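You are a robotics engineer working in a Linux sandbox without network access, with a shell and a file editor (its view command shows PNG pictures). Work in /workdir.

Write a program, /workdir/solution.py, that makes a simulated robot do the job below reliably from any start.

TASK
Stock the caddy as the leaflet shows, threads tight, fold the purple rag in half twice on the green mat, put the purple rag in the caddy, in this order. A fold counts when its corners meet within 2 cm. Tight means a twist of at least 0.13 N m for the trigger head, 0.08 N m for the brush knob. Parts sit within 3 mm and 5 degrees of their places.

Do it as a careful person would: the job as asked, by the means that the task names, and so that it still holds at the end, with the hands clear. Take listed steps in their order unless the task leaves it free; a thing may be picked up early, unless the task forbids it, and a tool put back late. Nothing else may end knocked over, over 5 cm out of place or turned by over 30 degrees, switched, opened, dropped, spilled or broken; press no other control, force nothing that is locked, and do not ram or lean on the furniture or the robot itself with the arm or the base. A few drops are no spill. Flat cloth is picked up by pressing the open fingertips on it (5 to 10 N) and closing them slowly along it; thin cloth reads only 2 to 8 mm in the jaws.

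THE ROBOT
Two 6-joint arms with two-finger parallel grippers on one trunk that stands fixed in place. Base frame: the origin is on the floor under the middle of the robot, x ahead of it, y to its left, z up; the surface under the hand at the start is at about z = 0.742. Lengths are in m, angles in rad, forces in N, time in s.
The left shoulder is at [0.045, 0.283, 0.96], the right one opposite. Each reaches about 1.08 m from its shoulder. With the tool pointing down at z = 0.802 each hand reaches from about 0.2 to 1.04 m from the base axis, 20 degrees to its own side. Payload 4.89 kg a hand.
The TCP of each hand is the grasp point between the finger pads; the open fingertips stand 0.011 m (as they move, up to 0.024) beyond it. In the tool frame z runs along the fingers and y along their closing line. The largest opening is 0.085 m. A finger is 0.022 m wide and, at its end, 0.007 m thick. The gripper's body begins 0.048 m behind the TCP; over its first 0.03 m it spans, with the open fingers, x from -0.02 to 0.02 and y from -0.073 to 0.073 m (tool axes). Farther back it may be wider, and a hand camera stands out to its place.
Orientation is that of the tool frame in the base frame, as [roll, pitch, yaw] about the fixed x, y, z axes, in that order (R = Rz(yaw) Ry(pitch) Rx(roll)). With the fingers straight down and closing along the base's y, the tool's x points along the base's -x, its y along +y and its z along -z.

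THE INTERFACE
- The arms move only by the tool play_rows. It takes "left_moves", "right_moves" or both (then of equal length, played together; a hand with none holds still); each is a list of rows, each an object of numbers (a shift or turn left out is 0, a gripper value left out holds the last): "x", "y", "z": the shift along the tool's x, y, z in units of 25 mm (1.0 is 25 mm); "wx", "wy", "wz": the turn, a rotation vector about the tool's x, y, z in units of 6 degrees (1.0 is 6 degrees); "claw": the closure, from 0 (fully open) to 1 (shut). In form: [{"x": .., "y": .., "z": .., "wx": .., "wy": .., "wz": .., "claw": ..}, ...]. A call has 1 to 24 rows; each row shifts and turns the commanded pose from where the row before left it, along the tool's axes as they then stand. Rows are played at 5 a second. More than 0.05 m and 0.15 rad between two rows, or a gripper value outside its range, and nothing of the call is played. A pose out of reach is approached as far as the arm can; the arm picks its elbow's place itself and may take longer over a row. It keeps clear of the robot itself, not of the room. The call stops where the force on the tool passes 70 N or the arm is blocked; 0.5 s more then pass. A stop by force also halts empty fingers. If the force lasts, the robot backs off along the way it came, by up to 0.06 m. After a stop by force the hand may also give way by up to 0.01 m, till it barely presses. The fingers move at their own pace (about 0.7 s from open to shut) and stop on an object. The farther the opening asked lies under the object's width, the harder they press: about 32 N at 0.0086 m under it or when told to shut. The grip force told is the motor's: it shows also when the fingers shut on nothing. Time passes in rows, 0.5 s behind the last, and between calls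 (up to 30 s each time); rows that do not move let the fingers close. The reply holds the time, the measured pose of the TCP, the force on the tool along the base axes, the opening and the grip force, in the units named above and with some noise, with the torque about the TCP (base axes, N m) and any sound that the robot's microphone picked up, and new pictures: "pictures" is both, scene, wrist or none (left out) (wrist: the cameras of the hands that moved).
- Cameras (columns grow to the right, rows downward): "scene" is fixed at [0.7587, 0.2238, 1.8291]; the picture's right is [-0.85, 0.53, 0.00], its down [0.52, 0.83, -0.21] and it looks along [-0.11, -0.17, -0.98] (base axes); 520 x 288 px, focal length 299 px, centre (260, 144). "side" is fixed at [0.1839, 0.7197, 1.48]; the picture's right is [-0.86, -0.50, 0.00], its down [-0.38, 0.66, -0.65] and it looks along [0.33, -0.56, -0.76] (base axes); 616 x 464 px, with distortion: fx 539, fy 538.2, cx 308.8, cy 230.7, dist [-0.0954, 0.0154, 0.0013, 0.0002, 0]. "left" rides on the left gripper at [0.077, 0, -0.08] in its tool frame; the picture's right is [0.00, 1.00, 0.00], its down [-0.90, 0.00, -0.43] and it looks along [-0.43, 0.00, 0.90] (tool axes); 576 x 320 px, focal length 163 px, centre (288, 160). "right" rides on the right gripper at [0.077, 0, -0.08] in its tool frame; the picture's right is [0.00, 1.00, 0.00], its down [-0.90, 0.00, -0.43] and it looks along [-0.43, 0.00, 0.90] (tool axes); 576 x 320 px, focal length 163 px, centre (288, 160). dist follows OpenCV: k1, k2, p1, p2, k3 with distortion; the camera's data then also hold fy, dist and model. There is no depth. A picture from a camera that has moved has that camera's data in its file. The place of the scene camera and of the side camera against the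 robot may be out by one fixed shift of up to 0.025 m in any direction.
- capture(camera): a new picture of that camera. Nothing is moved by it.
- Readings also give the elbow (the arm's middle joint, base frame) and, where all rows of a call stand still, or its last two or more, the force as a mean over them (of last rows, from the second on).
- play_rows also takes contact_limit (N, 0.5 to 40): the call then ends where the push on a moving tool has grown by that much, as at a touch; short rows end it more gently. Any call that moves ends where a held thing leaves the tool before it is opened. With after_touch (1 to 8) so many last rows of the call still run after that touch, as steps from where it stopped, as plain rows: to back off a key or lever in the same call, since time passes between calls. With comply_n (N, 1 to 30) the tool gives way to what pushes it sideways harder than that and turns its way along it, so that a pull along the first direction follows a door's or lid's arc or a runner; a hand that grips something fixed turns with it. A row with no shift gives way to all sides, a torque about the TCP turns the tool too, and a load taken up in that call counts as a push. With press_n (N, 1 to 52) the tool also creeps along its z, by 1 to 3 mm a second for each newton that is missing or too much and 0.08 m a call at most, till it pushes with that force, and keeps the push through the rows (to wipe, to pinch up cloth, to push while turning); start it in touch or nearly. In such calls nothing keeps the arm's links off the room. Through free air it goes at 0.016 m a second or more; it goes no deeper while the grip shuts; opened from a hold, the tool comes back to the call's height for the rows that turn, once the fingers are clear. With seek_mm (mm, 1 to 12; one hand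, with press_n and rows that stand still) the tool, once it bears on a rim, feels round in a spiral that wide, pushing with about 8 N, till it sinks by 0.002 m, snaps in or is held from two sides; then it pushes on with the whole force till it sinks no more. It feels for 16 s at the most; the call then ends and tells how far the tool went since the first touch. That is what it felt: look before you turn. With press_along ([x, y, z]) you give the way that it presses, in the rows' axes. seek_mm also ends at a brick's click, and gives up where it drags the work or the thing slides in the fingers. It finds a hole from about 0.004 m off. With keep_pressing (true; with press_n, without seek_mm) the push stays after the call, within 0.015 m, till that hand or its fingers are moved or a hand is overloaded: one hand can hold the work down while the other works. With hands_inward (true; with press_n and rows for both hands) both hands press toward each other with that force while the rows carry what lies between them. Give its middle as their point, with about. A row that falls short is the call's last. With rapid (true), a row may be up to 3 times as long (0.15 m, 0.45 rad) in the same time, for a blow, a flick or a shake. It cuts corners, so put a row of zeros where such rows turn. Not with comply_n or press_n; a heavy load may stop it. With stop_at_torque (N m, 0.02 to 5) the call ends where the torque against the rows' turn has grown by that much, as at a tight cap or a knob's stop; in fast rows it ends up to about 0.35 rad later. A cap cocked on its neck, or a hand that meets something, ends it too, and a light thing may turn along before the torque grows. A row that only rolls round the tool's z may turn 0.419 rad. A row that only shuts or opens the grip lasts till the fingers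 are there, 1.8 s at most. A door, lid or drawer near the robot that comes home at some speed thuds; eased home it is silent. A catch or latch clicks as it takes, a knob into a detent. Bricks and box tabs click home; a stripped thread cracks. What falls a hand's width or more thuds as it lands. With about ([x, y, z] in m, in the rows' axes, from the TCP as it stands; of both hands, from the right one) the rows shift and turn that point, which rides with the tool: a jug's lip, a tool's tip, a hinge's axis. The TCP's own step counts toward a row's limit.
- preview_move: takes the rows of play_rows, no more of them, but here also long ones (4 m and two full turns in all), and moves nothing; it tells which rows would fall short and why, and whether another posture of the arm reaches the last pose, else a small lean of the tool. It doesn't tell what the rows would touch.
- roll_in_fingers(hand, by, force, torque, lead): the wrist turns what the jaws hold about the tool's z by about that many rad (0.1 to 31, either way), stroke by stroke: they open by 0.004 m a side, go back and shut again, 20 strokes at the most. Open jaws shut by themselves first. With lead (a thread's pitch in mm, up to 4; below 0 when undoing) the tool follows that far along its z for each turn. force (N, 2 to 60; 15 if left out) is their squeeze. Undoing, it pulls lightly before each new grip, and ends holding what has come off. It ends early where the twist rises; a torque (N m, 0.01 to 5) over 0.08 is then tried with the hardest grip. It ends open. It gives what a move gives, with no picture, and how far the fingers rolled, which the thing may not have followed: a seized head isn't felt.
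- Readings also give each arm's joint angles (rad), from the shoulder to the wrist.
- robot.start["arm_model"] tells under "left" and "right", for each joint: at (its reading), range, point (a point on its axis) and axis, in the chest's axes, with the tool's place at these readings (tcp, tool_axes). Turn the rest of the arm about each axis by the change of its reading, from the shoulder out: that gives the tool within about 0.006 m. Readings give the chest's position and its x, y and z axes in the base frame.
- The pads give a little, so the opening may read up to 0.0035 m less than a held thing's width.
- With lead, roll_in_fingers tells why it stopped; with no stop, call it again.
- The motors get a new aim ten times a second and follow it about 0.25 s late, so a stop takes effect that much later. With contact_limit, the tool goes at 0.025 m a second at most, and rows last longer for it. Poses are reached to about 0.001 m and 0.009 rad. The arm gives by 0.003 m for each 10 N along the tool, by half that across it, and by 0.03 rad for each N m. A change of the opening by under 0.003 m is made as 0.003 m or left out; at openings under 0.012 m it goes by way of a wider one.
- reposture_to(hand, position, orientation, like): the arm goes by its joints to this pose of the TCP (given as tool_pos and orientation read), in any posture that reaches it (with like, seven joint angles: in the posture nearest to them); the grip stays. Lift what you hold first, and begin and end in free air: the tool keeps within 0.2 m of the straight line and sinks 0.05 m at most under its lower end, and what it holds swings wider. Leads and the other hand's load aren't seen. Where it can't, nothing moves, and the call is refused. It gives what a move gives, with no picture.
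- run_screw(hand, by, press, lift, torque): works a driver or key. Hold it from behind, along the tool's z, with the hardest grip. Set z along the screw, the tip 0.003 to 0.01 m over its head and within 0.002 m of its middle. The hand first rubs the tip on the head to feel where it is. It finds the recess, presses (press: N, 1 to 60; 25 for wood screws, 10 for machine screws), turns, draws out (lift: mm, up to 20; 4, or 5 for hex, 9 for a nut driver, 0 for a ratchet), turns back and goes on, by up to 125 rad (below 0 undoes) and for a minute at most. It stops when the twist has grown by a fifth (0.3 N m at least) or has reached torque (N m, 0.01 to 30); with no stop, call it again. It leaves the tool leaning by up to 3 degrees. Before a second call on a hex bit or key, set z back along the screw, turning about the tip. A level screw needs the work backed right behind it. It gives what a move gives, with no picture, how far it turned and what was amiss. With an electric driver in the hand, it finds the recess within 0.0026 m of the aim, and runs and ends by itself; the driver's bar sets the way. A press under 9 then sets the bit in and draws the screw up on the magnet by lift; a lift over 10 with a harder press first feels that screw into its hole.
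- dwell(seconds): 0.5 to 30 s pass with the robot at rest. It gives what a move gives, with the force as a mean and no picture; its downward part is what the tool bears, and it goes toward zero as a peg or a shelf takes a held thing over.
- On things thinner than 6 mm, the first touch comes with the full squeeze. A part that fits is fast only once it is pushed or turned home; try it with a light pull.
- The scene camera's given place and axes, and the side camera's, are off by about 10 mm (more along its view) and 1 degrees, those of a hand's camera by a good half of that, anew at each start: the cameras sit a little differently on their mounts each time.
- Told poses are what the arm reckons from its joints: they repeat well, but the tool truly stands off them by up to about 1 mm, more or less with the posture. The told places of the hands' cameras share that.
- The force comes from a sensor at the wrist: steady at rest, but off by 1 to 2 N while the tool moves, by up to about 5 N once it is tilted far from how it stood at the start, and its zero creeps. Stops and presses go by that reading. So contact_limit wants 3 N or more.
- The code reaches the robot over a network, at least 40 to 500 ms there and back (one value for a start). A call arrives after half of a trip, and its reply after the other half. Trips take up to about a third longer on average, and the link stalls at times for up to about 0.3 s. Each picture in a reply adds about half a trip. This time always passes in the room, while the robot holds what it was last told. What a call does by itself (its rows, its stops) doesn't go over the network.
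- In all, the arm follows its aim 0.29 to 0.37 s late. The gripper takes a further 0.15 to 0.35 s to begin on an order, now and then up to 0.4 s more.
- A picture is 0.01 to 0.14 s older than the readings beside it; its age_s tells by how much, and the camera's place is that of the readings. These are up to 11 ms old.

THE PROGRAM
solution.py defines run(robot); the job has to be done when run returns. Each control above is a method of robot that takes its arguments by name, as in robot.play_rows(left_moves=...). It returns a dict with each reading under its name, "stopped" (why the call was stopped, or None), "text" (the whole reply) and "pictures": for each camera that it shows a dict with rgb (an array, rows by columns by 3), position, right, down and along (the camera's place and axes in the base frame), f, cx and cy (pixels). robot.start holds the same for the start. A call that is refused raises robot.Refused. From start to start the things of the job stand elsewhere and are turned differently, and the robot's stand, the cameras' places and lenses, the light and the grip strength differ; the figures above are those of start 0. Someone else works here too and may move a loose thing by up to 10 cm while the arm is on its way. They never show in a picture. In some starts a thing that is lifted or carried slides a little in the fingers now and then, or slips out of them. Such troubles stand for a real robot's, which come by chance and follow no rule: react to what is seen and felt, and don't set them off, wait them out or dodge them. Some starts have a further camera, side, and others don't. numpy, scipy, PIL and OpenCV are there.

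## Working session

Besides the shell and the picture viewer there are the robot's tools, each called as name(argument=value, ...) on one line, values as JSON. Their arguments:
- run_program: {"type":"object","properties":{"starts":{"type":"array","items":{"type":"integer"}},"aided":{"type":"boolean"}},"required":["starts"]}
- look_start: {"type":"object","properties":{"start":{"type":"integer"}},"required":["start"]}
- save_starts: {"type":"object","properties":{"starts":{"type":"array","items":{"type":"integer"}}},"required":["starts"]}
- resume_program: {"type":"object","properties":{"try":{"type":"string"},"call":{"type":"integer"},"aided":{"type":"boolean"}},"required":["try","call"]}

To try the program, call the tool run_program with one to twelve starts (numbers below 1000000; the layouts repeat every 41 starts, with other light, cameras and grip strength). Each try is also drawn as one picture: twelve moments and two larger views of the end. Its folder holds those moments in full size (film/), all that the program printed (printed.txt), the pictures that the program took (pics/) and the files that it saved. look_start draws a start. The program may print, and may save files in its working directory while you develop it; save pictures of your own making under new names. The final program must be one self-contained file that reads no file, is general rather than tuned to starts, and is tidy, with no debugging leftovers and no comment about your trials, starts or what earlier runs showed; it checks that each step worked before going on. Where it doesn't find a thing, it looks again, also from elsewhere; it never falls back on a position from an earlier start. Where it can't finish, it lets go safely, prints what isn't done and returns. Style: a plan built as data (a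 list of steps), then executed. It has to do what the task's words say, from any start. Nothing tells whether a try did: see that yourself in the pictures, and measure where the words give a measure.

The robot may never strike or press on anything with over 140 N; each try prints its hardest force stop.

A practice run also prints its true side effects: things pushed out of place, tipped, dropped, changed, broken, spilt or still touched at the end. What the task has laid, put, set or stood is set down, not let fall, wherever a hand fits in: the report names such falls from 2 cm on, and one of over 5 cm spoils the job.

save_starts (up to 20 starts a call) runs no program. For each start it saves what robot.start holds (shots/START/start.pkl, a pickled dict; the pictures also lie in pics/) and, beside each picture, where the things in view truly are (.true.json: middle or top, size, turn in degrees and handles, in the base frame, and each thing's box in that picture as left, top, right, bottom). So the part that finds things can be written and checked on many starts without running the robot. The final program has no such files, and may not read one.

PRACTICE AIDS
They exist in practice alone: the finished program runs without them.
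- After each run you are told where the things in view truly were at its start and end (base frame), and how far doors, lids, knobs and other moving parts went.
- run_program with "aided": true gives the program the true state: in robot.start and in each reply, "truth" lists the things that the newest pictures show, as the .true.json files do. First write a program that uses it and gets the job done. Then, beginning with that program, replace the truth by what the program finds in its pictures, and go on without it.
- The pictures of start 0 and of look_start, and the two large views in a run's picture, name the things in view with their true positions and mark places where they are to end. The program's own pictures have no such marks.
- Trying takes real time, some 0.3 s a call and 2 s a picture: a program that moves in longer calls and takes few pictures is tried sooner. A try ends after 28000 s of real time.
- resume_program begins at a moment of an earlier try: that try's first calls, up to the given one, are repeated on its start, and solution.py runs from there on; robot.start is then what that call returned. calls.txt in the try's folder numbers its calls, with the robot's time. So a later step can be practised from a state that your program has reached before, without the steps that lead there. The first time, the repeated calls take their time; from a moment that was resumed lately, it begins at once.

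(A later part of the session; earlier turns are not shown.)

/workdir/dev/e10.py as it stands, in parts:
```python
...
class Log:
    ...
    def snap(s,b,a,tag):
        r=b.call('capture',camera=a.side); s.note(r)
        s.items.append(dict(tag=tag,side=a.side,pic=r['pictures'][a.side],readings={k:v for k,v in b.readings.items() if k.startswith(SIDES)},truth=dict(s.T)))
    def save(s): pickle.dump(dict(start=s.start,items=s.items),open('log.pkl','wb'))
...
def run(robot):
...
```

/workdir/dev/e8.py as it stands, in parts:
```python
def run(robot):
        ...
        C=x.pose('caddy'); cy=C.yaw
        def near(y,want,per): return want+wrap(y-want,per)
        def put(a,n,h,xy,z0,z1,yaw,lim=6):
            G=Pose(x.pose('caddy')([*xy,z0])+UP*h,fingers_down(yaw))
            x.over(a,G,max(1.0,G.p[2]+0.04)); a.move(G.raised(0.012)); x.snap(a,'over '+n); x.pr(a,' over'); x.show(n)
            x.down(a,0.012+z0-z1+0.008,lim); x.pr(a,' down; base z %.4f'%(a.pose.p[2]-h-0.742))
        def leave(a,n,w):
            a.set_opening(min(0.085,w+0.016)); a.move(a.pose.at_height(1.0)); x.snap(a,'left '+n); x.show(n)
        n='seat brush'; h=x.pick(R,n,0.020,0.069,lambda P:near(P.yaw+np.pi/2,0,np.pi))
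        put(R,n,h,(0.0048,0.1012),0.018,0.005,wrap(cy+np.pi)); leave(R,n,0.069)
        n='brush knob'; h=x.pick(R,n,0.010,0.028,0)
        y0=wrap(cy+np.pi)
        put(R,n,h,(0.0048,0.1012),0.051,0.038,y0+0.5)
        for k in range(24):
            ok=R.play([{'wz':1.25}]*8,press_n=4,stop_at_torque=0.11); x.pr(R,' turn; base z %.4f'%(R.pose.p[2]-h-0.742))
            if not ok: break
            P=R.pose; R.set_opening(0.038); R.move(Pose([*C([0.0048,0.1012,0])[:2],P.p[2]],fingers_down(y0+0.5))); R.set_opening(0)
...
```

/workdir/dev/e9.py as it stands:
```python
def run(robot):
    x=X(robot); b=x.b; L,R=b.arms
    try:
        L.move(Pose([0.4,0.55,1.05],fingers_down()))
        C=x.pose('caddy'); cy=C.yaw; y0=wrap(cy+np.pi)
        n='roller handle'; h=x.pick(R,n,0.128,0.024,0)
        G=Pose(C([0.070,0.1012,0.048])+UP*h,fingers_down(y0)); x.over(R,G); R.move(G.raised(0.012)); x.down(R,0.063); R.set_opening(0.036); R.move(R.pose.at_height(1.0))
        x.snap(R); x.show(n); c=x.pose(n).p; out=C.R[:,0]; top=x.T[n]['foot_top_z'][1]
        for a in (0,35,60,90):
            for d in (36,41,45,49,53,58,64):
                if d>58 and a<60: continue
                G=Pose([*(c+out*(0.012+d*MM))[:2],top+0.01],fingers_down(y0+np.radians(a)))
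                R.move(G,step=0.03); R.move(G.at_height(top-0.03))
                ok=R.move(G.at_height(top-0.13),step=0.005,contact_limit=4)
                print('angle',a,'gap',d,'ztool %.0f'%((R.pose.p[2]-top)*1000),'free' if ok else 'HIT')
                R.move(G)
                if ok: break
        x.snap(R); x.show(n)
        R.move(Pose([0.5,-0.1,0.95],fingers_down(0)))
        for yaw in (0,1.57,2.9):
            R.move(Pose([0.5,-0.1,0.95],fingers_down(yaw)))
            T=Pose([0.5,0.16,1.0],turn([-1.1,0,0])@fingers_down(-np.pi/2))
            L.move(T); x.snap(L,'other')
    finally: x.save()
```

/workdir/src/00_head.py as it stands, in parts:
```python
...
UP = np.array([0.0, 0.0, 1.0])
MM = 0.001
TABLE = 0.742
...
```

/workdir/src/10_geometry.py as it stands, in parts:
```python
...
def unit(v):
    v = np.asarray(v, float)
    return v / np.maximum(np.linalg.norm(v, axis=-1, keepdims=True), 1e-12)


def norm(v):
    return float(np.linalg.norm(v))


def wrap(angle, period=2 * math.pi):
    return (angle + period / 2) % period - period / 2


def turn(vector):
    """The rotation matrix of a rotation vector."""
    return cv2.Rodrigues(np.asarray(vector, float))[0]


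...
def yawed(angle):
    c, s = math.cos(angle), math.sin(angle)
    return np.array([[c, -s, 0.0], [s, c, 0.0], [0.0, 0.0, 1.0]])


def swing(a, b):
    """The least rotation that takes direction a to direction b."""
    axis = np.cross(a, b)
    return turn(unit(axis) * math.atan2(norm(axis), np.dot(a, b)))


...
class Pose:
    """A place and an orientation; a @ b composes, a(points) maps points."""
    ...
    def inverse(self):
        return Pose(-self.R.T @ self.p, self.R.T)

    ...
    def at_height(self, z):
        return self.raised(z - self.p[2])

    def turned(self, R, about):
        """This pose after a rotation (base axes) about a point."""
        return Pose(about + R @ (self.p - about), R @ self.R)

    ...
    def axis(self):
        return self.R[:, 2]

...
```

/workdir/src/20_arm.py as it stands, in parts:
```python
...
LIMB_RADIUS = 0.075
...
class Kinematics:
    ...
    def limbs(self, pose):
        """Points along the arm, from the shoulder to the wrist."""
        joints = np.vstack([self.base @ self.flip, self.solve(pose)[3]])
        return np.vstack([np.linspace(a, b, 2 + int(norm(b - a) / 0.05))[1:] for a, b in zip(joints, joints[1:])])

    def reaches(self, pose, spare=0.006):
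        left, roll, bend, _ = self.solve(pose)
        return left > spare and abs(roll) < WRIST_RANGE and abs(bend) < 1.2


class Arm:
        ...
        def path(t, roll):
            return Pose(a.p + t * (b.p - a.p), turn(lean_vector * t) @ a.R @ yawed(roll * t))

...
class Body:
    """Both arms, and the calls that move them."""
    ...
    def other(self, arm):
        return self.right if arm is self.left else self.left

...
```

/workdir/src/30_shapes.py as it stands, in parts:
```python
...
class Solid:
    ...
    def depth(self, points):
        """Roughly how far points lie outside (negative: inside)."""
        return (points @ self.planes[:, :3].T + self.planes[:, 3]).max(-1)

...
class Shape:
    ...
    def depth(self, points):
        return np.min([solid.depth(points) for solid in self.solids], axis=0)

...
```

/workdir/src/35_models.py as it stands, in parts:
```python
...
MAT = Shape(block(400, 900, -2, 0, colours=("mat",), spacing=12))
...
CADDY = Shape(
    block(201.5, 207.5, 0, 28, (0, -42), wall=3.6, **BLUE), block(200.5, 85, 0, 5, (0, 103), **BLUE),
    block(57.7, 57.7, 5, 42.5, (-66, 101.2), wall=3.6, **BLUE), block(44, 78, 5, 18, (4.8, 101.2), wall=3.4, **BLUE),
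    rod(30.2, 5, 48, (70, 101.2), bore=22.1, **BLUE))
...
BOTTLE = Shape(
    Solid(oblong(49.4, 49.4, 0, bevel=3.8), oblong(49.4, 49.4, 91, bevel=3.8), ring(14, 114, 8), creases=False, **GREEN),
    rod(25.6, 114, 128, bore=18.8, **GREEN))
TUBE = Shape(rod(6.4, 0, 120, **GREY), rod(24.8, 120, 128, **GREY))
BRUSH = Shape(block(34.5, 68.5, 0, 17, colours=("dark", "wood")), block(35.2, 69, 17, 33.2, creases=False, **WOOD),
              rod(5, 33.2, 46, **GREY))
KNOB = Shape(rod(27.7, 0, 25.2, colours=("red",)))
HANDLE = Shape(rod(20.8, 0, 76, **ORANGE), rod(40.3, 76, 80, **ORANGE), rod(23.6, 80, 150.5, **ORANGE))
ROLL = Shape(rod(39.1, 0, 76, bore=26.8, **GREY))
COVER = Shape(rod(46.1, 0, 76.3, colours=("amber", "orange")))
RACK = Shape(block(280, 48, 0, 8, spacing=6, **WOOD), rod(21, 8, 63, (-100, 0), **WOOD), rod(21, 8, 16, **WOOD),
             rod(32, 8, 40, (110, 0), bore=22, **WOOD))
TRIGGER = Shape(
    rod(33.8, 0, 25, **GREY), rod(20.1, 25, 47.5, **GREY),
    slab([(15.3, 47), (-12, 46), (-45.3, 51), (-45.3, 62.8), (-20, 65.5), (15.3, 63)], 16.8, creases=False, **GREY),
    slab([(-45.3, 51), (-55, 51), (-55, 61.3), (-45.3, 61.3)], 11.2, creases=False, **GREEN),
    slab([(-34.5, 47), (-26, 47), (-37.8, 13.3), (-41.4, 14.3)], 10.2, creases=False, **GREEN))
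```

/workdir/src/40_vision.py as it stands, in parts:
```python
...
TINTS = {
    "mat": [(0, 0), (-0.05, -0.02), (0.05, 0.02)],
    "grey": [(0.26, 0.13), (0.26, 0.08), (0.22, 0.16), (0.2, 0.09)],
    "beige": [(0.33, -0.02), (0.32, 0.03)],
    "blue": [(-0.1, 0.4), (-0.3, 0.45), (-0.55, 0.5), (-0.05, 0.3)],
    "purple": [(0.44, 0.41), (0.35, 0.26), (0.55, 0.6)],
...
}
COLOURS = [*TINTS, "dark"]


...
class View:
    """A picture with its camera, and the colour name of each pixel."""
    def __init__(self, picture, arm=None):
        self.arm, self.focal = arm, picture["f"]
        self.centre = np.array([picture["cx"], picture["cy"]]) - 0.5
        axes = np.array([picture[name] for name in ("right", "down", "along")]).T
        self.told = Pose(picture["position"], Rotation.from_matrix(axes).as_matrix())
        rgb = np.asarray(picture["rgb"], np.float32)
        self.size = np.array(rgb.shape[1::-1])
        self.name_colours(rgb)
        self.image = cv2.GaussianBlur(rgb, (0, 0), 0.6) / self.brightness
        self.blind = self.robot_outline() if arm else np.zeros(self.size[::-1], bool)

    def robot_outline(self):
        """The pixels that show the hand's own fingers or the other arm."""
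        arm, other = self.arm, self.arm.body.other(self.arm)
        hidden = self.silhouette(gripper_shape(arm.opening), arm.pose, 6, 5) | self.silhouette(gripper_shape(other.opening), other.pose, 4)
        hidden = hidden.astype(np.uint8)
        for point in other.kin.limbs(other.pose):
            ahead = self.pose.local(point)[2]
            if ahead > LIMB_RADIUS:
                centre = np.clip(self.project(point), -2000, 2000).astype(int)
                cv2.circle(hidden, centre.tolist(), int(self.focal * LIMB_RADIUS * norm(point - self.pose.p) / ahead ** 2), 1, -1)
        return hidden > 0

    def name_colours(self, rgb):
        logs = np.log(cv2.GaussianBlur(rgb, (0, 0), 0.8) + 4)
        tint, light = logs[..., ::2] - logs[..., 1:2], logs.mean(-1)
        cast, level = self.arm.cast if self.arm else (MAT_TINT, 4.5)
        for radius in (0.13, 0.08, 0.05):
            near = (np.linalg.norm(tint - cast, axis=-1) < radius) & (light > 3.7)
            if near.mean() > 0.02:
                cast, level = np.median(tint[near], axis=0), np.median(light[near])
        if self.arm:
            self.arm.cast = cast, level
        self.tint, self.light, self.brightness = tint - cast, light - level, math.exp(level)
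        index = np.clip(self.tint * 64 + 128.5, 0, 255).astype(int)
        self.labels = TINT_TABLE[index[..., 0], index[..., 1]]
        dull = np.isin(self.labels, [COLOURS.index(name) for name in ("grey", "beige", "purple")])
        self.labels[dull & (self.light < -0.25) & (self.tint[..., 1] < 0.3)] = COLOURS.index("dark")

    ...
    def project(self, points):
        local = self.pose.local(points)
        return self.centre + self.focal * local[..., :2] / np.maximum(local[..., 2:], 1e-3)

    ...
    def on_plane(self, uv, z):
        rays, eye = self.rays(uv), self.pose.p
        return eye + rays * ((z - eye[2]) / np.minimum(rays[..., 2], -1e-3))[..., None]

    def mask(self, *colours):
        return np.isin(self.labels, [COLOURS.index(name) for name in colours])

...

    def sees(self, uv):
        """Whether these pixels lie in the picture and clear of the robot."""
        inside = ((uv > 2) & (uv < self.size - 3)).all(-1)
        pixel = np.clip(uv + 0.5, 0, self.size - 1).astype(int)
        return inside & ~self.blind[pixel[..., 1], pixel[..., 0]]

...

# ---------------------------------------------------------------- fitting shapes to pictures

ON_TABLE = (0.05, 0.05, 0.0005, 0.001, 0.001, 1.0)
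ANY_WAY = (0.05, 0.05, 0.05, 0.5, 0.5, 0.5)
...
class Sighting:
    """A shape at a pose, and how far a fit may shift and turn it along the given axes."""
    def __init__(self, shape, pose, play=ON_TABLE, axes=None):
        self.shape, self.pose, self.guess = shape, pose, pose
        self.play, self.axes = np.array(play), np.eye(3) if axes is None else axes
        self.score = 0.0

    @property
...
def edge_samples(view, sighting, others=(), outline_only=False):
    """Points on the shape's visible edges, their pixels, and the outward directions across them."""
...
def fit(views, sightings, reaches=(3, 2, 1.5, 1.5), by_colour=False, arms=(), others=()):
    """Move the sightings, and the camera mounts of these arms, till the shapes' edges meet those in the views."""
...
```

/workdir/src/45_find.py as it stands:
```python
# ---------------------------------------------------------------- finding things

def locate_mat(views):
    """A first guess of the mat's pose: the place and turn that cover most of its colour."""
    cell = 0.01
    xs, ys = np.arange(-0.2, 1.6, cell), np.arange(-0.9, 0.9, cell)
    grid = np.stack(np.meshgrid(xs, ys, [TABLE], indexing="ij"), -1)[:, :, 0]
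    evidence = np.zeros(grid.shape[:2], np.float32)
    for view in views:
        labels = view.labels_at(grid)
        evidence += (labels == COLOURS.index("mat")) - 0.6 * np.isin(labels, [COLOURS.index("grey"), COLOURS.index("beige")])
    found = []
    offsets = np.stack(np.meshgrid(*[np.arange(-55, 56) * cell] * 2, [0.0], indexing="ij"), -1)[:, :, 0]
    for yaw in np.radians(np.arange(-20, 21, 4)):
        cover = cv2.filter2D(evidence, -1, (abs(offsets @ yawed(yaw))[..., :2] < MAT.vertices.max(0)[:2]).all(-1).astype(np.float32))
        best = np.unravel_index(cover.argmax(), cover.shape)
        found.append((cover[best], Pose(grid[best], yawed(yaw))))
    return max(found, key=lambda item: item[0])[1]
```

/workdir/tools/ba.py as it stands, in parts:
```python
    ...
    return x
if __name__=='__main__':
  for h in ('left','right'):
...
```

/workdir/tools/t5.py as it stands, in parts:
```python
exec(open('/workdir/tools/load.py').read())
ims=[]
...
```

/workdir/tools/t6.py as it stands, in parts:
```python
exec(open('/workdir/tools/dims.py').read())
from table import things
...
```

```bash
cd /workdir
cat > tools/load.py <<'E'
import sys,glob,pickle,os,time
os.chdir('/workdir')
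for f in sorted(glob.glob('src/*.py')): exec(compile(open(f).read(),f,'exec'))
np.set_printoptions(precision=4,suppress=True,linewidth=200)
sys.path.insert(0,'tools')
class Rb: pass
def replay(run,tags=None):
    d=pickle.load(open(f'{run}/log.pkl','rb')); r=Rb(); r.start=d['start']; b=Body(r); pics=r.start['pictures']
    b.first=[View(pics[a.side],a) for a in b.arms]+[View(pics['scene'])] if 'scene' in pics else []; out=[]
    for i,e in enumerate(d['items']):
        if tags and e['tag'] not in tags and i not in tags: continue
        b.readings.update(e['readings']); pic=e['pic']
        if 'jpg' in pic: pic['rgb']=cv2.imdecode(pic['jpg'],1)
        v=View(pic,getattr(b,e['side'])); v.tag=e['tag']; v.rgb=pic['rgb']; v.truth=e.get('truth'); v.n=i; v.item=e; v.tool=v.arm.pose; out.append(v)
    return b,out,d['items'][-1].get('truth')
PAL=dict(mat=(40,90,50),grey=(160,160,160),beige=(220,210,170),blue=(40,90,220),purple=(170,60,220),wood=(130,90,30),amber=(255,190,90),orange=(255,100,0),red=(220,0,40),green=(0,255,80),dark=(20,20,20))
def labelimg(v): return np.array([PAL[c] for c in COLOURS],np.uint8)[v.labels]
def overlay(v,sightings,centre=None,half=60,sc=4,labels=False,base=None):
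    im=base if base is not None else labelimg(v) if labels else v.rgb
    c=v.project(centre) if centre is not None else v.centre
    hw,hh=(half,half) if np.isscalar(half) else half
    M=np.array([[sc,0,sc*(hw-c[0])],[0,sc,sc*(hh-c[1])]],float)
    o=cv2.warpAffine(im,M,(int(2*hw*sc),int(2*hh*sc)),flags=cv2.INTER_CUBIC)
    for s in sightings:
        _,uv,_=edge_samples(v,s,sightings)
        for u in uv@M[:,:2].T+M[:,2]: cv2.circle(o,tuple((u*8).round().astype(int).tolist()),6,(255,255,0),-1,cv2.LINE_AA,3)
    return o
def save(ims,cols,name='a'):
    H=max(a.shape[0] for a in ims);W=max(a.shape[1] for a in ims); rows=(len(ims)+cols-1)//cols
    M=np.zeros((rows*H,cols*W,3),np.uint8)
    for i,a in enumerate(ims): M[i//cols*H:i//cols*H+a.shape[0],i%cols*W:i%cols*W+a.shape[1]]=a
    cv2.imwrite(f'view/{name}.png',M[:,:,::-1])
def truthpose(t,shape=None):
    return Pose([t['centre'][0],t['centre'][1],t['foot_top_z'][0]],yawed(math.radians(t['yaw'])))
RUNS=sorted(glob.glob('runs/015_*'))
E
python3 - <<'E'
exec(open('tools/load.py').read())
b,V,T=replay('runs/015_start61',['survey'])
ims=[]
for v in V[:8:1]:
    im=v.rgb.copy(); im[v.blind]//=3; ims.append(im)
save(ims[:3]+[labelimg(v) for v in V[:3]]+[ims[4],ims[6],V[8].rgb]+[labelimg(V[k]) for k in (4,6,8)],3)
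E
```

```text
(no output)
```

View /workdir/view/a.png

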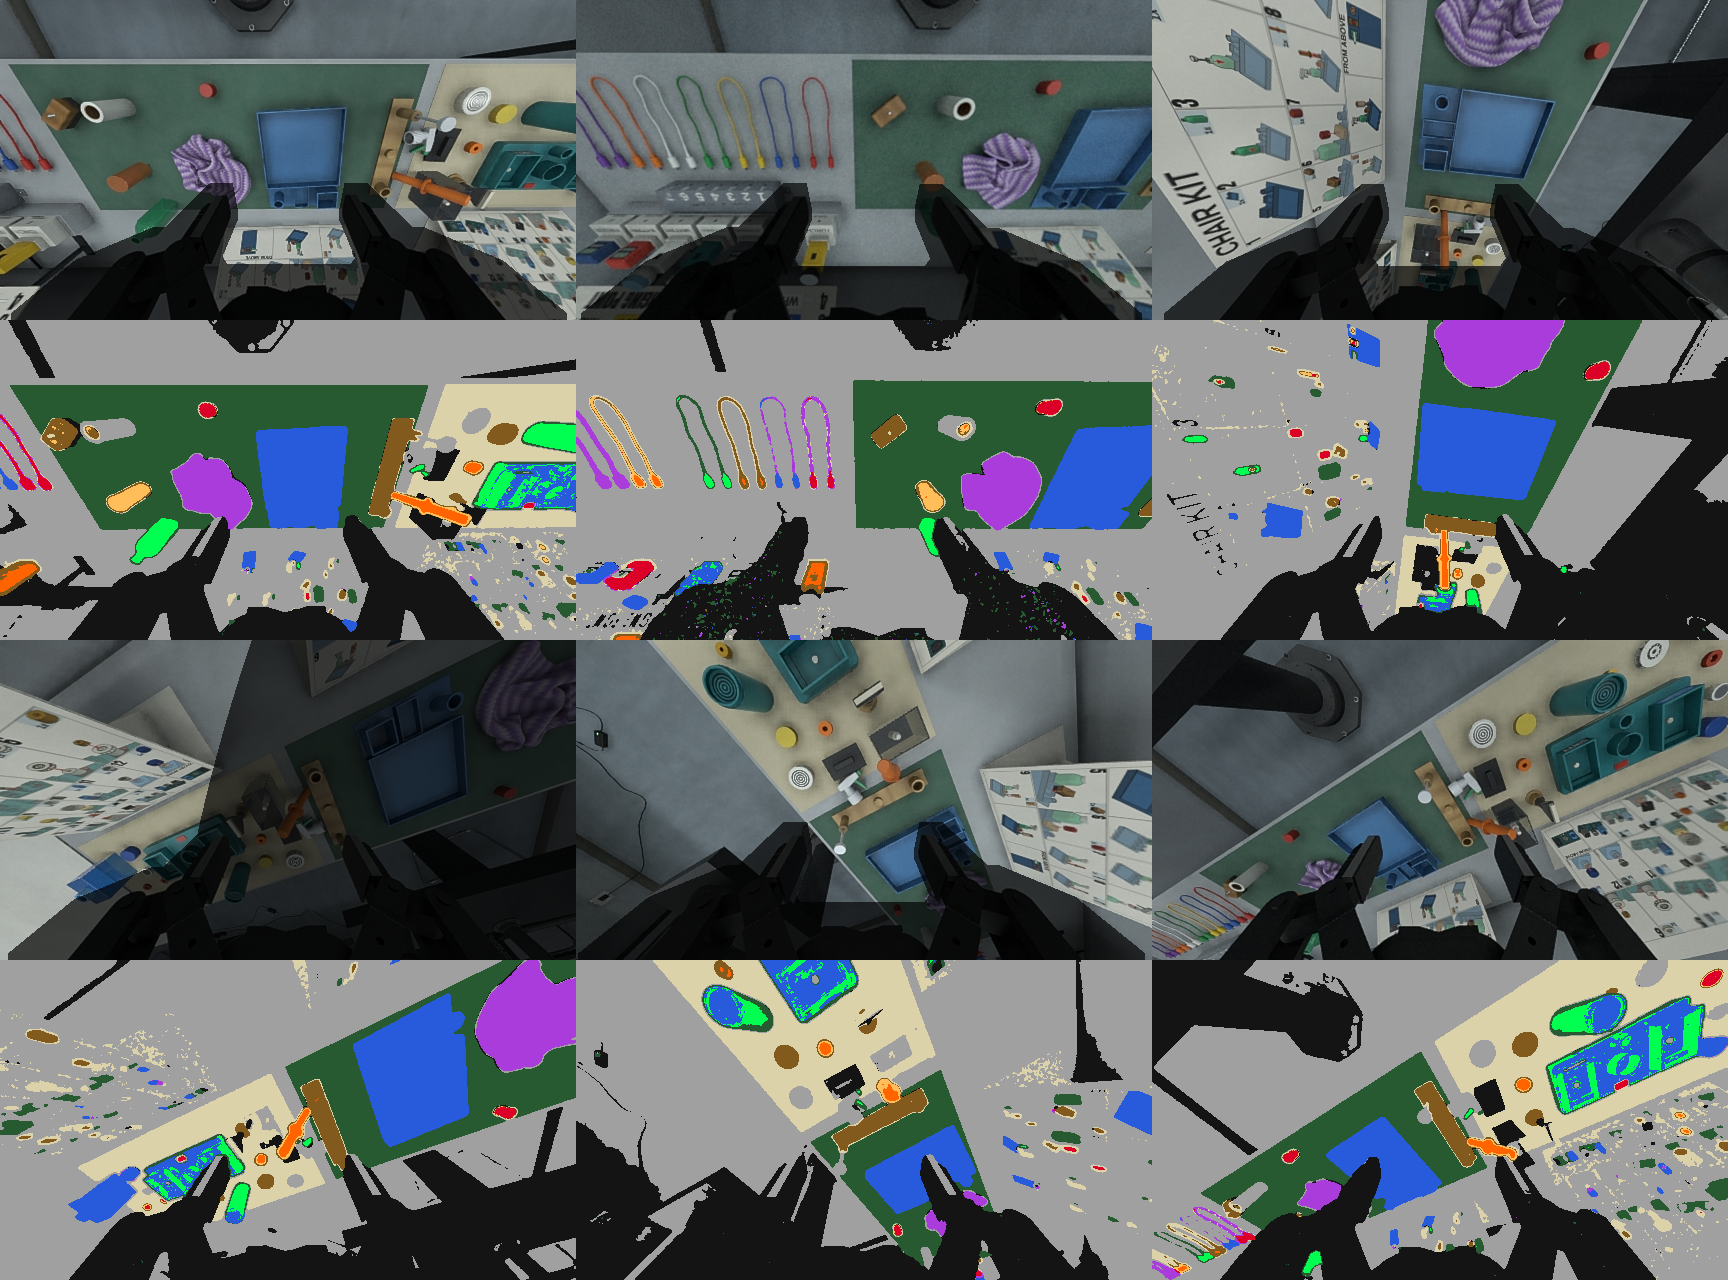

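```bash
cd /workdir && python3 - <<'E'
s=open('src/40_vision.py').read()
old=s[s.index("        hidden = hidden.astype(np.uint8)"):s.index("    def name_colours")]
new='''        limbs = other.kin.limbs(other.pose) - self.pose.p
        rays = self.rays(np.stack(np.meshgrid(*[np.arange(2, side, 4) for side in self.size]), -1))
        covered = (rays @ limbs.T > np.sqrt(np.maximum((limbs ** 2).sum(1) - LIMB_RADIUS ** 2, 0))).any(-1)
        return hidden | (cv2.resize(covered.astype(np.uint8), self.size.tolist(), interpolation=cv2.INTER_NEAREST) > 0)

'''
s=s.replace(old,new)
s=s.replace('''        self.blind = self.robot_outline() if arm else np.zeros(self.size[::-1], bool)
''','''        self.blind = self.robot_outline() if arm else np.zeros(self.size[::-1], bool)
        self.blind[:3] = self.blind[-3:] = self.blind[:, :3] = self.blind[:, -3:] = True
        self.labels[self.blind] = UNSEEN
''')
old=s[s.index("    def sees(self, uv):"):s.index("# ---------------------------------------------------------------- fitting")]
new='''    def labels_under(self, uv):
        pixel = np.clip(uv + 0.5, 0, self.size - 1).astype(int)
        return self.labels[pixel[..., 1], pixel[..., 0]]

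    def sees(self, uv):
        """Whether these pixels lie in the picture and clear of the robot."""
        return self.labels_under(uv) != UNSEEN

    def labels_at(self, points):
        return self.labels_under(self.project(points))


'''
s=s.replace(old,new)
s=s.replace('''COLOURS = [*TINTS, "dark"]
''','''COLOURS = [*TINTS, "dark", "unseen"]
UNSEEN = COLOURS.index("unseen")


def colour_table(*names):
    return np.isin(COLOURS, names)
''')
s=s.replace('''        return np.isin(self.labels, [COLOURS.index(name) for name in colours])''','''        return colour_table(*colours)[self.labels]''')
s=s.replace('''        dull = np.isin(self.labels, [COLOURS.index(name) for name in ("grey", "beige", "purple")])
        self.labels[dull &''','''        self.labels[self.mask("grey", "beige", "purple") &''')
s=s.replace('''        return self.centre + self.focal * local[..., :2] / np.maximum(local[..., 2:], 1e-3)''','''        return self.centre + self.focal * local[..., :2] / np.maximum(local[..., 2:], 1e-4)''')
s=s.replace("        self.score = 0.0\n","        self.score, self.seen = 0.0, 0\n")
open('src/40_vision.py','w').write(s)
s=open('tools/load.py').read().replace("dark=(20,20,20))","dark=(20,20,20),unseen=(60,0,0))"); open('tools/load.py','w').write(s)
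s=open('src/45_find.py').read()
s=s.replace('''evidence += (labels == COLOURS.index("mat")) - 0.6 * np.isin(labels, [COLOURS.index("grey"), COLOURS.index("beige")])''','''evidence += colour_table("mat")[labels] - 0.6 * colour_table("grey", "beige")[labels]''')
s+='''def seeds(views, kind, mat, count=5):
    """Points where patches of the thing's telling colours meet, seen from several places."""
    telling, found = colour_table(*kind.telling), []
    heights = TABLE + np.arange(0.002, 0.2, 0.003)
    for view in views:
        mask = telling[view.labels].astype(np.uint8)
        patches, numbers, stats, _ = cv2.connectedComponentsWithStats(mask, connectivity=4)
        spread = stats[1:, cv2.CC_STAT_AREA] ** 0.5 * (view.pose.p[2] - TABLE) / view.focal
        likely = 1 + np.flatnonzero((spread > kind.shape.radius / 12) & (spread < kind.shape.radius * 5))
        if not len(likely):
            continue
        middles = ndimage.maximum_position(cv2.distanceTransform(mask, cv2.DIST_L2, 3), numbers, likely)
        lines = view.on_plane(np.array(middles)[:, None, ::-1], heights)
        labels = np.array([other.labels_at(lines) for other in views])
        hits, seen = telling[labels].sum(0), (labels != UNSEEN).sum(0)
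        votes = np.where(within_bench(mat, lines) & (hits > 1), hits / (seen + 1.0), 0)
        votes = ndimage.gaussian_filter1d(votes, 1.5, axis=1) - 0.5 * (heights - TABLE)
        found += [(row.max(), line[row.argmax()]) for row, line in zip(votes, lines) if row.max() > 0.3]
    chosen = []
    for _, point in sorted(found, key=lambda item: -item[0]):
        if all(norm(point - other) > 0.5 * kind.shape.radius for other in chosen):
            chosen.append(point)
    return chosen[:count]


def within_bench(mat, points):
    local = mat.local(points)
    return ((local[..., :2] > BENCH[0]) & (local[..., :2] < BENCH[1])).all(-1)


def colour_merit(views, kind, turns, places):
    """For many poses at once: how well the shape's colours fill its outline in the views, and end there."""
    shape = kind.shape
    points = np.einsum("nij,mj->nmi", turns, shape.skin[kind.probes]) + places[:, None]
    normals = np.einsum("nij,mj->nmi", turns, shape.skin_normals[kind.probes])
    probe = np.arange(len(kind.probes))
    inner = outer = inner_count = outer_count = 0
    for view in views:
        within, beyond = view.labels_at(points - 1.5 * MM * normals), view.labels_at(points + 4 * MM * normals)
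        grazing = (1 - abs((unit(points - view.pose.p) * normals).sum(-1))) ** 2 * (beyond != UNSEEN)
        inner, inner_count = inner + kind.looks[probe, within].sum(1), inner_count + (within != UNSEEN).sum(1)
        outer, outer_count = outer + (grazing * kind.looks[probe, beyond]).sum(1), outer_count + grazing.sum(1)
    rise = (turns[:, 2] @ shape.vertices.T).min(1) + places[:, 2] - TABLE
    afloat = np.clip((rise - 0.009) * 4, 0, 0.25) + np.maximum(-rise - 0.002, 0) * 30
    return inner / (inner_count + len(probe) / 2) - 0.4 * outer / (outer_count + 1) - afloat


def guesses(views, kind, seed, random, count=3):
    """The likeliest poses of a thing that has a telling colour at this point."""
    draws = 6000
    ups = unit(random.normal(size=(draws, 3)))
    ups[::2] = np.vstack([np.eye(3), -np.eye(3), [UP] * 4])[random.integers(10, size=draws // 2)] + 0.01 * ups[::2]
    ups = np.tile(UP, (draws, 1)) if kind.flat else unit(ups)
    ahead = unit(np.cross(ups, random.normal(size=(draws, 3))))
    turns = np.stack([ahead, np.cross(ups, ahead), ups], 1)
    anchors = kind.shape.skin[random.choice(kind.telling_skin, draws)] * 0.85 + 0.15 * kind.shape.middle
    places = seed - np.einsum("nij,nj->ni", turns, anchors)
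    rise = (turns[:, 2] @ kind.shape.vertices.T).min(1) + places[:, 2] - TABLE
    keep = np.argsort(abs(rise - 0.004) + 0.012 * random.random(draws))[:900]
    turns, places = turns[keep], places[keep] - UP * (rise[keep] if kind.flat else np.minimum(rise[keep], 0))[:, None]
    free = np.array([0, 0, 1]) if kind.flat else np.ones(3)
    best = np.argsort(-colour_merit(views, kind, turns, places))
    for number, scale in ((24, 0.3), (16, 0.2), (12, 0.15), (8, 0.1), (6, 0.07), (6, 0.05), (6, 0.03)):
        turns, places, tries = turns[best[:number]], places[best[:number]], 24
        steps = random.normal(size=(2, number, tries, 3)) * scale * random.random((2, number, tries, 1))
        steps[:, :, 0] = 0
        spins = Rotation.from_rotvec((steps[0] * free * 1.5).reshape(-1, 3)).as_matrix()
        middles = np.repeat(places + turns @ kind.shape.middle, tries, 0)
        turns = spins @ np.repeat(turns, tries, 0)
        places = middles + steps[1].reshape(-1, 3) * kind.shape.radius * ([1, 1, 0] if kind.flat else 0.8) - turns @ kind.shape.middle
        merit = colour_merit(views, kind, turns, places)
        best = merit.reshape(number, tries).argmax(1) + tries * np.arange(number)
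        best = best[np.argsort(-merit[best])]
    chosen = []
    for i in best:
        pose = Pose(places[i], turns[i])
        if merit[i] > max(0.25, merit[best[0]] - 0.08) and all(kind.gap(pose, other) > 0.008 for other in chosen):
            chosen.append(pose)
    return chosen[:count]


def refine(views, kind, pose, others=(), reaches=(3, 2, 1.5, 1.5)):
    """Fit a thing from this guess; one that seems to stand on the mat is then fitted as standing."""
    sighting = Sighting(kind.shape, pose, ON_TABLE if kind.flat else ANY_WAY)
    fit(views, [sighting], reaches, others=others)
    pose = sighting.pose
    if not kind.flat and pose.tilt < 0.12 and abs(pose.p[2] - TABLE) < 0.004:
        standing = Sighting(kind.shape, pose.turned(swing(pose.axis, UP), sighting.middle).at_height(TABLE))
        fit(views, [standing], reaches[-3:], others=others)
        sighting = standing if standing.score > sighting.score - 0.03 else sighting
    colours = colour_merit(views, kind, sighting.pose.R[None], sighting.pose.p[None])[0]
    sighting.merit = (sighting.score + colours) / 2 * min(1.0, sighting.seen / 20)
    return sighting


def best_fit(views, kind, poses, others=()):
    """The best of the fits from these guesses and from the poses that look like them."""
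    best = max((refine(views, kind, pose, others) for pose in poses), key=lambda sighting: sighting.merit, default=None)
    rivals = [refine(views, kind, best.pose @ twin, others) for twin in kind.twins] if best else []
    return max([best, *rivals], key=lambda sighting: sighting.merit) if best else None


def search(views, kind, mat, others=(), hints=()):
    """Look for a thing anywhere on the bench, in any pose; None if nothing is like it."""
    random, poses = np.random.default_rng(len(views)), list(hints)
    for seed in seeds(views, kind, mat):
        showing = [view for view in views if view.labels_at(seed) != UNSEEN]
        nearest = sorted(showing, key=lambda view: norm(view.pose.p - seed))[:6]
        if all(other.shape.depth(other.pose.local(seed)) > 0 for other in others if other.shape is not CADDY):
            poses += guesses(nearest, kind, seed, random)
    return best_fit(views, kind, poses, others)


'''
s=s.replace('''def locate_mat''','''BENCH = np.array([[-0.26, -0.56], [0.40, 0.62]])


def locate_mat''',1)
open('src/45_find.py','w').write(s)
E
cat > src/42_kinds.py <<'E'
# ---------------------------------------------------------------- kinds of things

def end_for_end(shape):
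    return Pose(UP * shape.height, turn([math.pi, 0, 0]))


def half_turn(shape):
    return Pose(2 * shape.middle * [1, 1, 0], yawed(math.pi))


@dataclass(eq=False)
class Kind:
    """A thing of the job: its shape, the colours that give it away, and how it may be held.

    Symmetry counts the turns about its axis that leave it alike (0: round). Twins are poses that are
    easily taken for its own. A flat thing always lies as it should. Holds are heights on its axis.
    """
    name: str
    shape: Shape
    telling: tuple
    symmetry: int = 0
    holds: tuple = ()
    twins: tuple = ()
    flat: bool = False

    def __post_init__(self):
        shape, random = self.shape, np.random.default_rng(0)
        bare = shape.depth(shape.skin + 0.5 * MM * shape.skin_normals) > 0
        each = 48 // len(shape.solids)
        self.probes = np.concatenate([random.permutation(np.flatnonzero(bare & (shape.skin_owner == i)))[:each]
                                      for i in range(len(shape.solids))])
        looks = np.array([colour_table(*solid.colours) for solid in shape.solids])[shape.skin_owner]
        self.looks = looks[self.probes]
        self.telling_skin = np.flatnonzero((looks & colour_table(*self.telling)).any(1))

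    def alike(self, steps=24):
        """The turns about its axis that change nothing."""
        count = self.symmetry or steps
        return [Pose(R=yawed(2 * math.pi * i / count)) for i in range(count)]

    def gap(self, a, b):
        """About how far its parts lie apart between two poses."""
        ends = np.array([[0, 0, 0], [0, 0, self.shape.height]])
        spin = abs(wrap((a.inverse() @ b).yaw, 2 * math.pi / self.symmetry)) if self.symmetry else 0
        return max(np.linalg.norm(a(ends) - b(ends), axis=1).max(), spin * self.shape.radius / 2)


caddy = Kind("caddy", CADDY, ("blue",), 1, twins=(half_turn(CADDY),), flat=True)
rack = Kind("rack", RACK, ("wood",), 1, twins=(half_turn(RACK),), flat=True)
bottle = Kind("bottle", BOTTLE, ("green",), 4)
tube = Kind("dip tube", TUBE, ("grey",), twins=(end_for_end(TUBE),))
trigger = Kind("trigger head", TRIGGER, ("green",), 1)
brush = Kind("brush", BRUSH, ("wood",), 2, twins=(end_for_end(BRUSH),))
knob = Kind("brush knob", KNOB, ("red",))
handle = Kind("roller handle", HANDLE, ("orange",), twins=(end_for_end(HANDLE),))
roll = Kind("lint roll", ROLL, ("grey",))
cover = Kind("roll cover", COVER, ("amber",))


E
cat > tools/t10.py <<'E'
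exec(open('tools/load.py').read())
NAMES={'bottle':'square bottle','brush':'seat brush'}
def err(kind,s,T):
    t=T.get(NAMES.get(kind.name,kind.name))
    if s is None: return 'NONE'
    if t is None: return '%.2f'%s.merit
    e=(s.middle-t['centre'])*1000
    if kind is caddy: e[2]=0
    return '%s(%.1f,%.1f,%.1f|%.0f/%d|%.2f)'%('!!' if norm(e)>6 else '',*e,np.degrees(s.pose.tilt),t['tilt'],s.merit)
def calib(b,V):
    mat=Sighting(MAT,locate_mat(b.first))
    fit(V,[mat],(12,8,5),by_colour=True,arms=b.arms)
    c=search(V,caddy,mat.pose)
    fit(V,[mat,c],(6,4),by_colour=True,arms=b.arms)
    c=best_fit(V,caddy,[c.pose])
    fit(V,[mat,c],(3,2,1.5,1.5),arms=b.arms)
    return mat,c
def everything(run):
    t0=time.time(); b,V,T=replay(run); S=[v for v in V if v.tag=='survey']
    mat,c=calib(b,S); found={caddy:c}
    for k in (rack,bottle,handle,cover,brush,knob,roll,trigger,tube):
        hints=[found[rack].pose@Pose([-0.1,0,0.008])] if k is tube else []
        s=search(S,k,mat.pose,[x for x in found.values() if x],hints); found[k]=s
    fit(S,[mat]+[s for s in found.values() if s and s.merit>0.5],(2,1.5,1.5),arms=b.arms)
    pickle.dump(dict(mounts=[(a.mount.p,a.mount.R) for a in b.arms],mat=(mat.pose.p,mat.pose.R),found={k.name:(s.pose.p,s.pose.R) for k,s in found.items() if s}),open(run+'/found.pkl','wb'))
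    return run[-2:]+' %.0fs '%(time.time()-t0)+' '.join(k.name.split()[-1][:4]+err(k,s,T) for k,s in found.items())
if __name__=='__main__':
    from multiprocessing import Pool
    runs=[r for r in RUNS if len(sys.argv)<2 or r[-2:] in sys.argv[1:]]
    for l in Pool(2).imap(everything,runs): print(l)
E
export OMP_NUM_THREADS=1 OPENBLAS_NUM_THREADS=1; time python3 tools/t10.py
```

```text
43 24s cadd(-0.1,-0.3,0.0|0/0|0.63) rack0.60 bott(0.4,0.7,-0.1|0/0|0.66) hand(0.7,-1.2,-1.2|0/0|0.62) cove(0.4,-0.3,-0.2|179/0|0.70) brus(0.2,0.2,-0.1|0/0|0.58) knob(0.2,-0.2,0.2|178/0|0.80) roll!!(399.2,284.7,-2.1|111/0|0.48) head!!(19.7,-21.8,21.2|130/102|0.35) tube(0.5,-1.3,-0.4|0/0|0.62)
44 22s cadd(-0.6,-0.2,0.0|0/0|0.65) rack0.66 bott(0.2,0.9,-0.6|0/0|0.63) hand(-1.0,0.8,-0.8|0/0|0.60) cove!!(9.2,-1.3,-0.6|166/0|0.50) brus(0.2,0.5,-0.0|0/0|0.60) knob(1.1,1.2,-0.5|180/0|0.69) roll!!(177.5,657.1,5.6|172/5|0.52) head(-1.0,1.1,0.2|0/0|0.70) tube(-0.4,-1.3,0.2|0/0|0.65)
49 22s cadd(-0.2,-0.1,0.0|0/0|0.63) rack0.64 bott(-0.4,-1.3,0.0|0/0|0.58) hand(0.0,-0.7,-0.8|0/0|0.59) cove(-0.4,-1.2,0.5|179/0|0.60) brus(-0.6,-0.7,0.9|0/0|0.56) knob(-0.3,-0.4,1.4|178/0|0.78) roll!!(-337.6,-87.1,-12.6|96/0|0.48) head(0.9,-0.3,0.7|88/88|0.59) tube(0.8,-1.0,0.2|0/0|0.61)
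52 19s cadd(1.1,-0.6,0.0|0/0|0.63) rack0.66 bott!!(-4.4,6.5,1.0|7/0|0.48) hand(0.1,-0.1,-0.6|0/0|0.57) cove(1.0,0.2,0.2|0/0|0.58) brus(1.0,-0.3,0.4|0/0|0.60) knob(1.6,-0.1,-0.1|0/0|0.70) roll(0.6,0.5,0.9|180/0|0.74) head!!(-16.5,-314.9,23.2|8/100|0.37) tube(1.7,-0.3,-0.3|1/0|0.63)
57 15s cadd(-0.4,-0.7,0.0|0/0|0.63) rack0.67 bott(0.7,-0.2,0.4|0/0|0.63) hand(-0.6,-0.4,-0.6|0/0|0.59) cove(1.0,0.4,-0.6|180/0|0.58) brusNONE knob!!(-81.3,-202.9,0.2|80/0|0.47) roll(1.1,0.4,0.5|180/0|0.73) headNONE tube(-0.0,-1.4,-0.1|1/0|0.63)
59 18s cadd(-0.1,-0.4,0.0|0/0|0.64) rack0.60 bott(-0.3,-0.1,0.5|0/0|0.66) hand(-0.9,-1.2,0.4|51/51|0.54) cove(-0.7,0.1,-0.2|179/0|0.56) brus(-1.3,0.4,0.1|0/0|0.56) knob(-0.9,0.2,0.9|179/0|0.82) roll(-1.3,0.3,1.3|180/0|0.77) headNONE tube(0.2,-0.9,-0.5|1/0|0.65)
61 17s cadd(-0.7,-0.8,0.0|0/0|0.62) rack0.66 bott(-0.9,1.7,0.1|0/0|0.57) hand(-0.3,-2.1,-1.3|31/31|0.64) cove(0.3,0.7,-0.2|0/0|0.55) brus(-0.2,0.2,-0.2|0/0|0.57) knob(0.4,-0.4,1.5|179/0|0.80) roll(0.1,0.7,0.7|180/0|0.75) head(0.0,-2.3,0.8|98/98|0.58) tube(-0.1,-1.6,-0.3|1/0|0.63)
63 15s cadd(0.4,0.3,0.0|0/0|0.60) rack0.61 bott(0.9,0.9,-0.1|0/0|0.63) hand(-1.3,-1.7,2.0|97/96|0.59) cove(1.5,-0.5,0.4|179/0|0.65) brusNONE knob(0.9,-0.9,1.5|179/0|0.78) roll!!(-261.5,495.7,-17.7|91/0|0.48) headNONE tube(0.9,-1.7,0.6|0/0|0.61)
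66 19s cadd(-0.6,1.1,0.0|0/0|0.60) rack0.61 bott(0.4,1.0,-0.7|0/0|0.55) hand(-1.4,1.1,1.7|49/50|0.50) cove(1.3,1.1,0.0|0/0|0.61) brus(0.8,1.2,-0.1|0/0|0.57) knob(1.2,1.9,-0.8|177/0|0.75) roll(1.0,1.7,1.0|180/0|0.74) head(-1.7,-1.3,3.2|88/88|0.57) tube(-0.2,-1.8,0.4|0/0|0.61)
67 18s cadd(-0.4,-1.1,0.0|0/0|0.59) rack0.61 bott(1.5,-1.1,0.3|0/0|0.59) hand(-0.8,-2.0,-1.0|0/0|0.55) cove(1.6,-1.2,0.7|179/0|0.63) brus(0.8,-1.6,0.8|0/0|0.57) knob(1.3,-1.0,1.5|178/0|0.79) roll!!(-67.5,316.1,7.7|156/0|0.46) head(0.4,-2.0,0.7|3/0|0.65) tube(-0.7,-2.1,-0.4|1/0|0.59)
71 16s cadd(0.5,1.1,0.0|0/0|0.64) rack0.61 bott(-0.7,0.9,-0.1|0/0|0.64) hand(1.7,0.7,-0.3|0/0|0.66) cove(-0.7,1.5,-0.6|180/0|0.60) brus(-0.8,1.4,-0.3|0/0|0.62) knob(0.1,0.8,-0.2|0/0|0.73) roll(0.1,1.3,0.6|180/0|0.79) head!!(53.0,-432.3,4.1|9/28|0.39) tube(1.6,0.5,0.4|0/0|0.62)
77 17s cadd(0.2,0.1,0.0|0/0|0.65) rack0.65 bott(-1.2,-1.5,0.1|0/0|0.59) hand(0.9,0.9,-0.7|0/0|0.64) cove(-1.9,-1.5,0.5|0/0|0.57) brus(-1.1,0.1,-0.4|0/0|0.61) knob(-1.7,-1.5,1.0|178/0|0.71) roll!!(-62.4,825.4,-16.8|86/0|0.50) head!!(306.8,-511.8,17.3|6/84|0.43) tube(0.7,0.7,-0.0|0/0|0.67)
real	1m52.758s
user	3m39.901s
sys	0m0.815s
```

```bash
cd /workdir && cat > tools/crops.py <<'E'
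exec(open('tools/load.py').read())
def loaded(run,tags=None):
    b,V,T=replay(run,tags); f=pickle.load(open(run+'/found.pkl','rb'))
    for a,m in zip(b.arms,f['mounts']): a.mount=Pose(*m)
    return b,V,T,Pose(*f['mat']),{k:Pose(*v) for k,v in f['found'].items()}
if __name__=='__main__':
  ims=[]
  for a in sys.argv[1:]:
    s,n=a.split(':'); b,V,T,mat,F=loaded('runs/015_start'+s,['survey']); c=np.array([t for k,t in T.items() if n in k][0]['centre'])
    W=sorted([v for v in V if v.labels_at(c)!=UNSEEN],key=lambda v:norm(v.pose.p-c))[:4]; print(a,len([v for v in V if v.labels_at(c)!=UNSEEN]))
    row=[overlay(v,[],c,26,3.8,l) for v in W for l in (False,True)]; ims+=row+[row[0]*0]*(8-len(row))
  save(ims,8)
E
python3 tools/crops.py 43:trigger 52:trigger 57:trigger 59:trigger 77:trigger 43:lint 57:seat 57:knob
```

```text
43:trigger 5
52:trigger 6
57:trigger 5
59:trigger 6
77:trigger 5
43:lint 7
57:seat 7
57:knob 5
```

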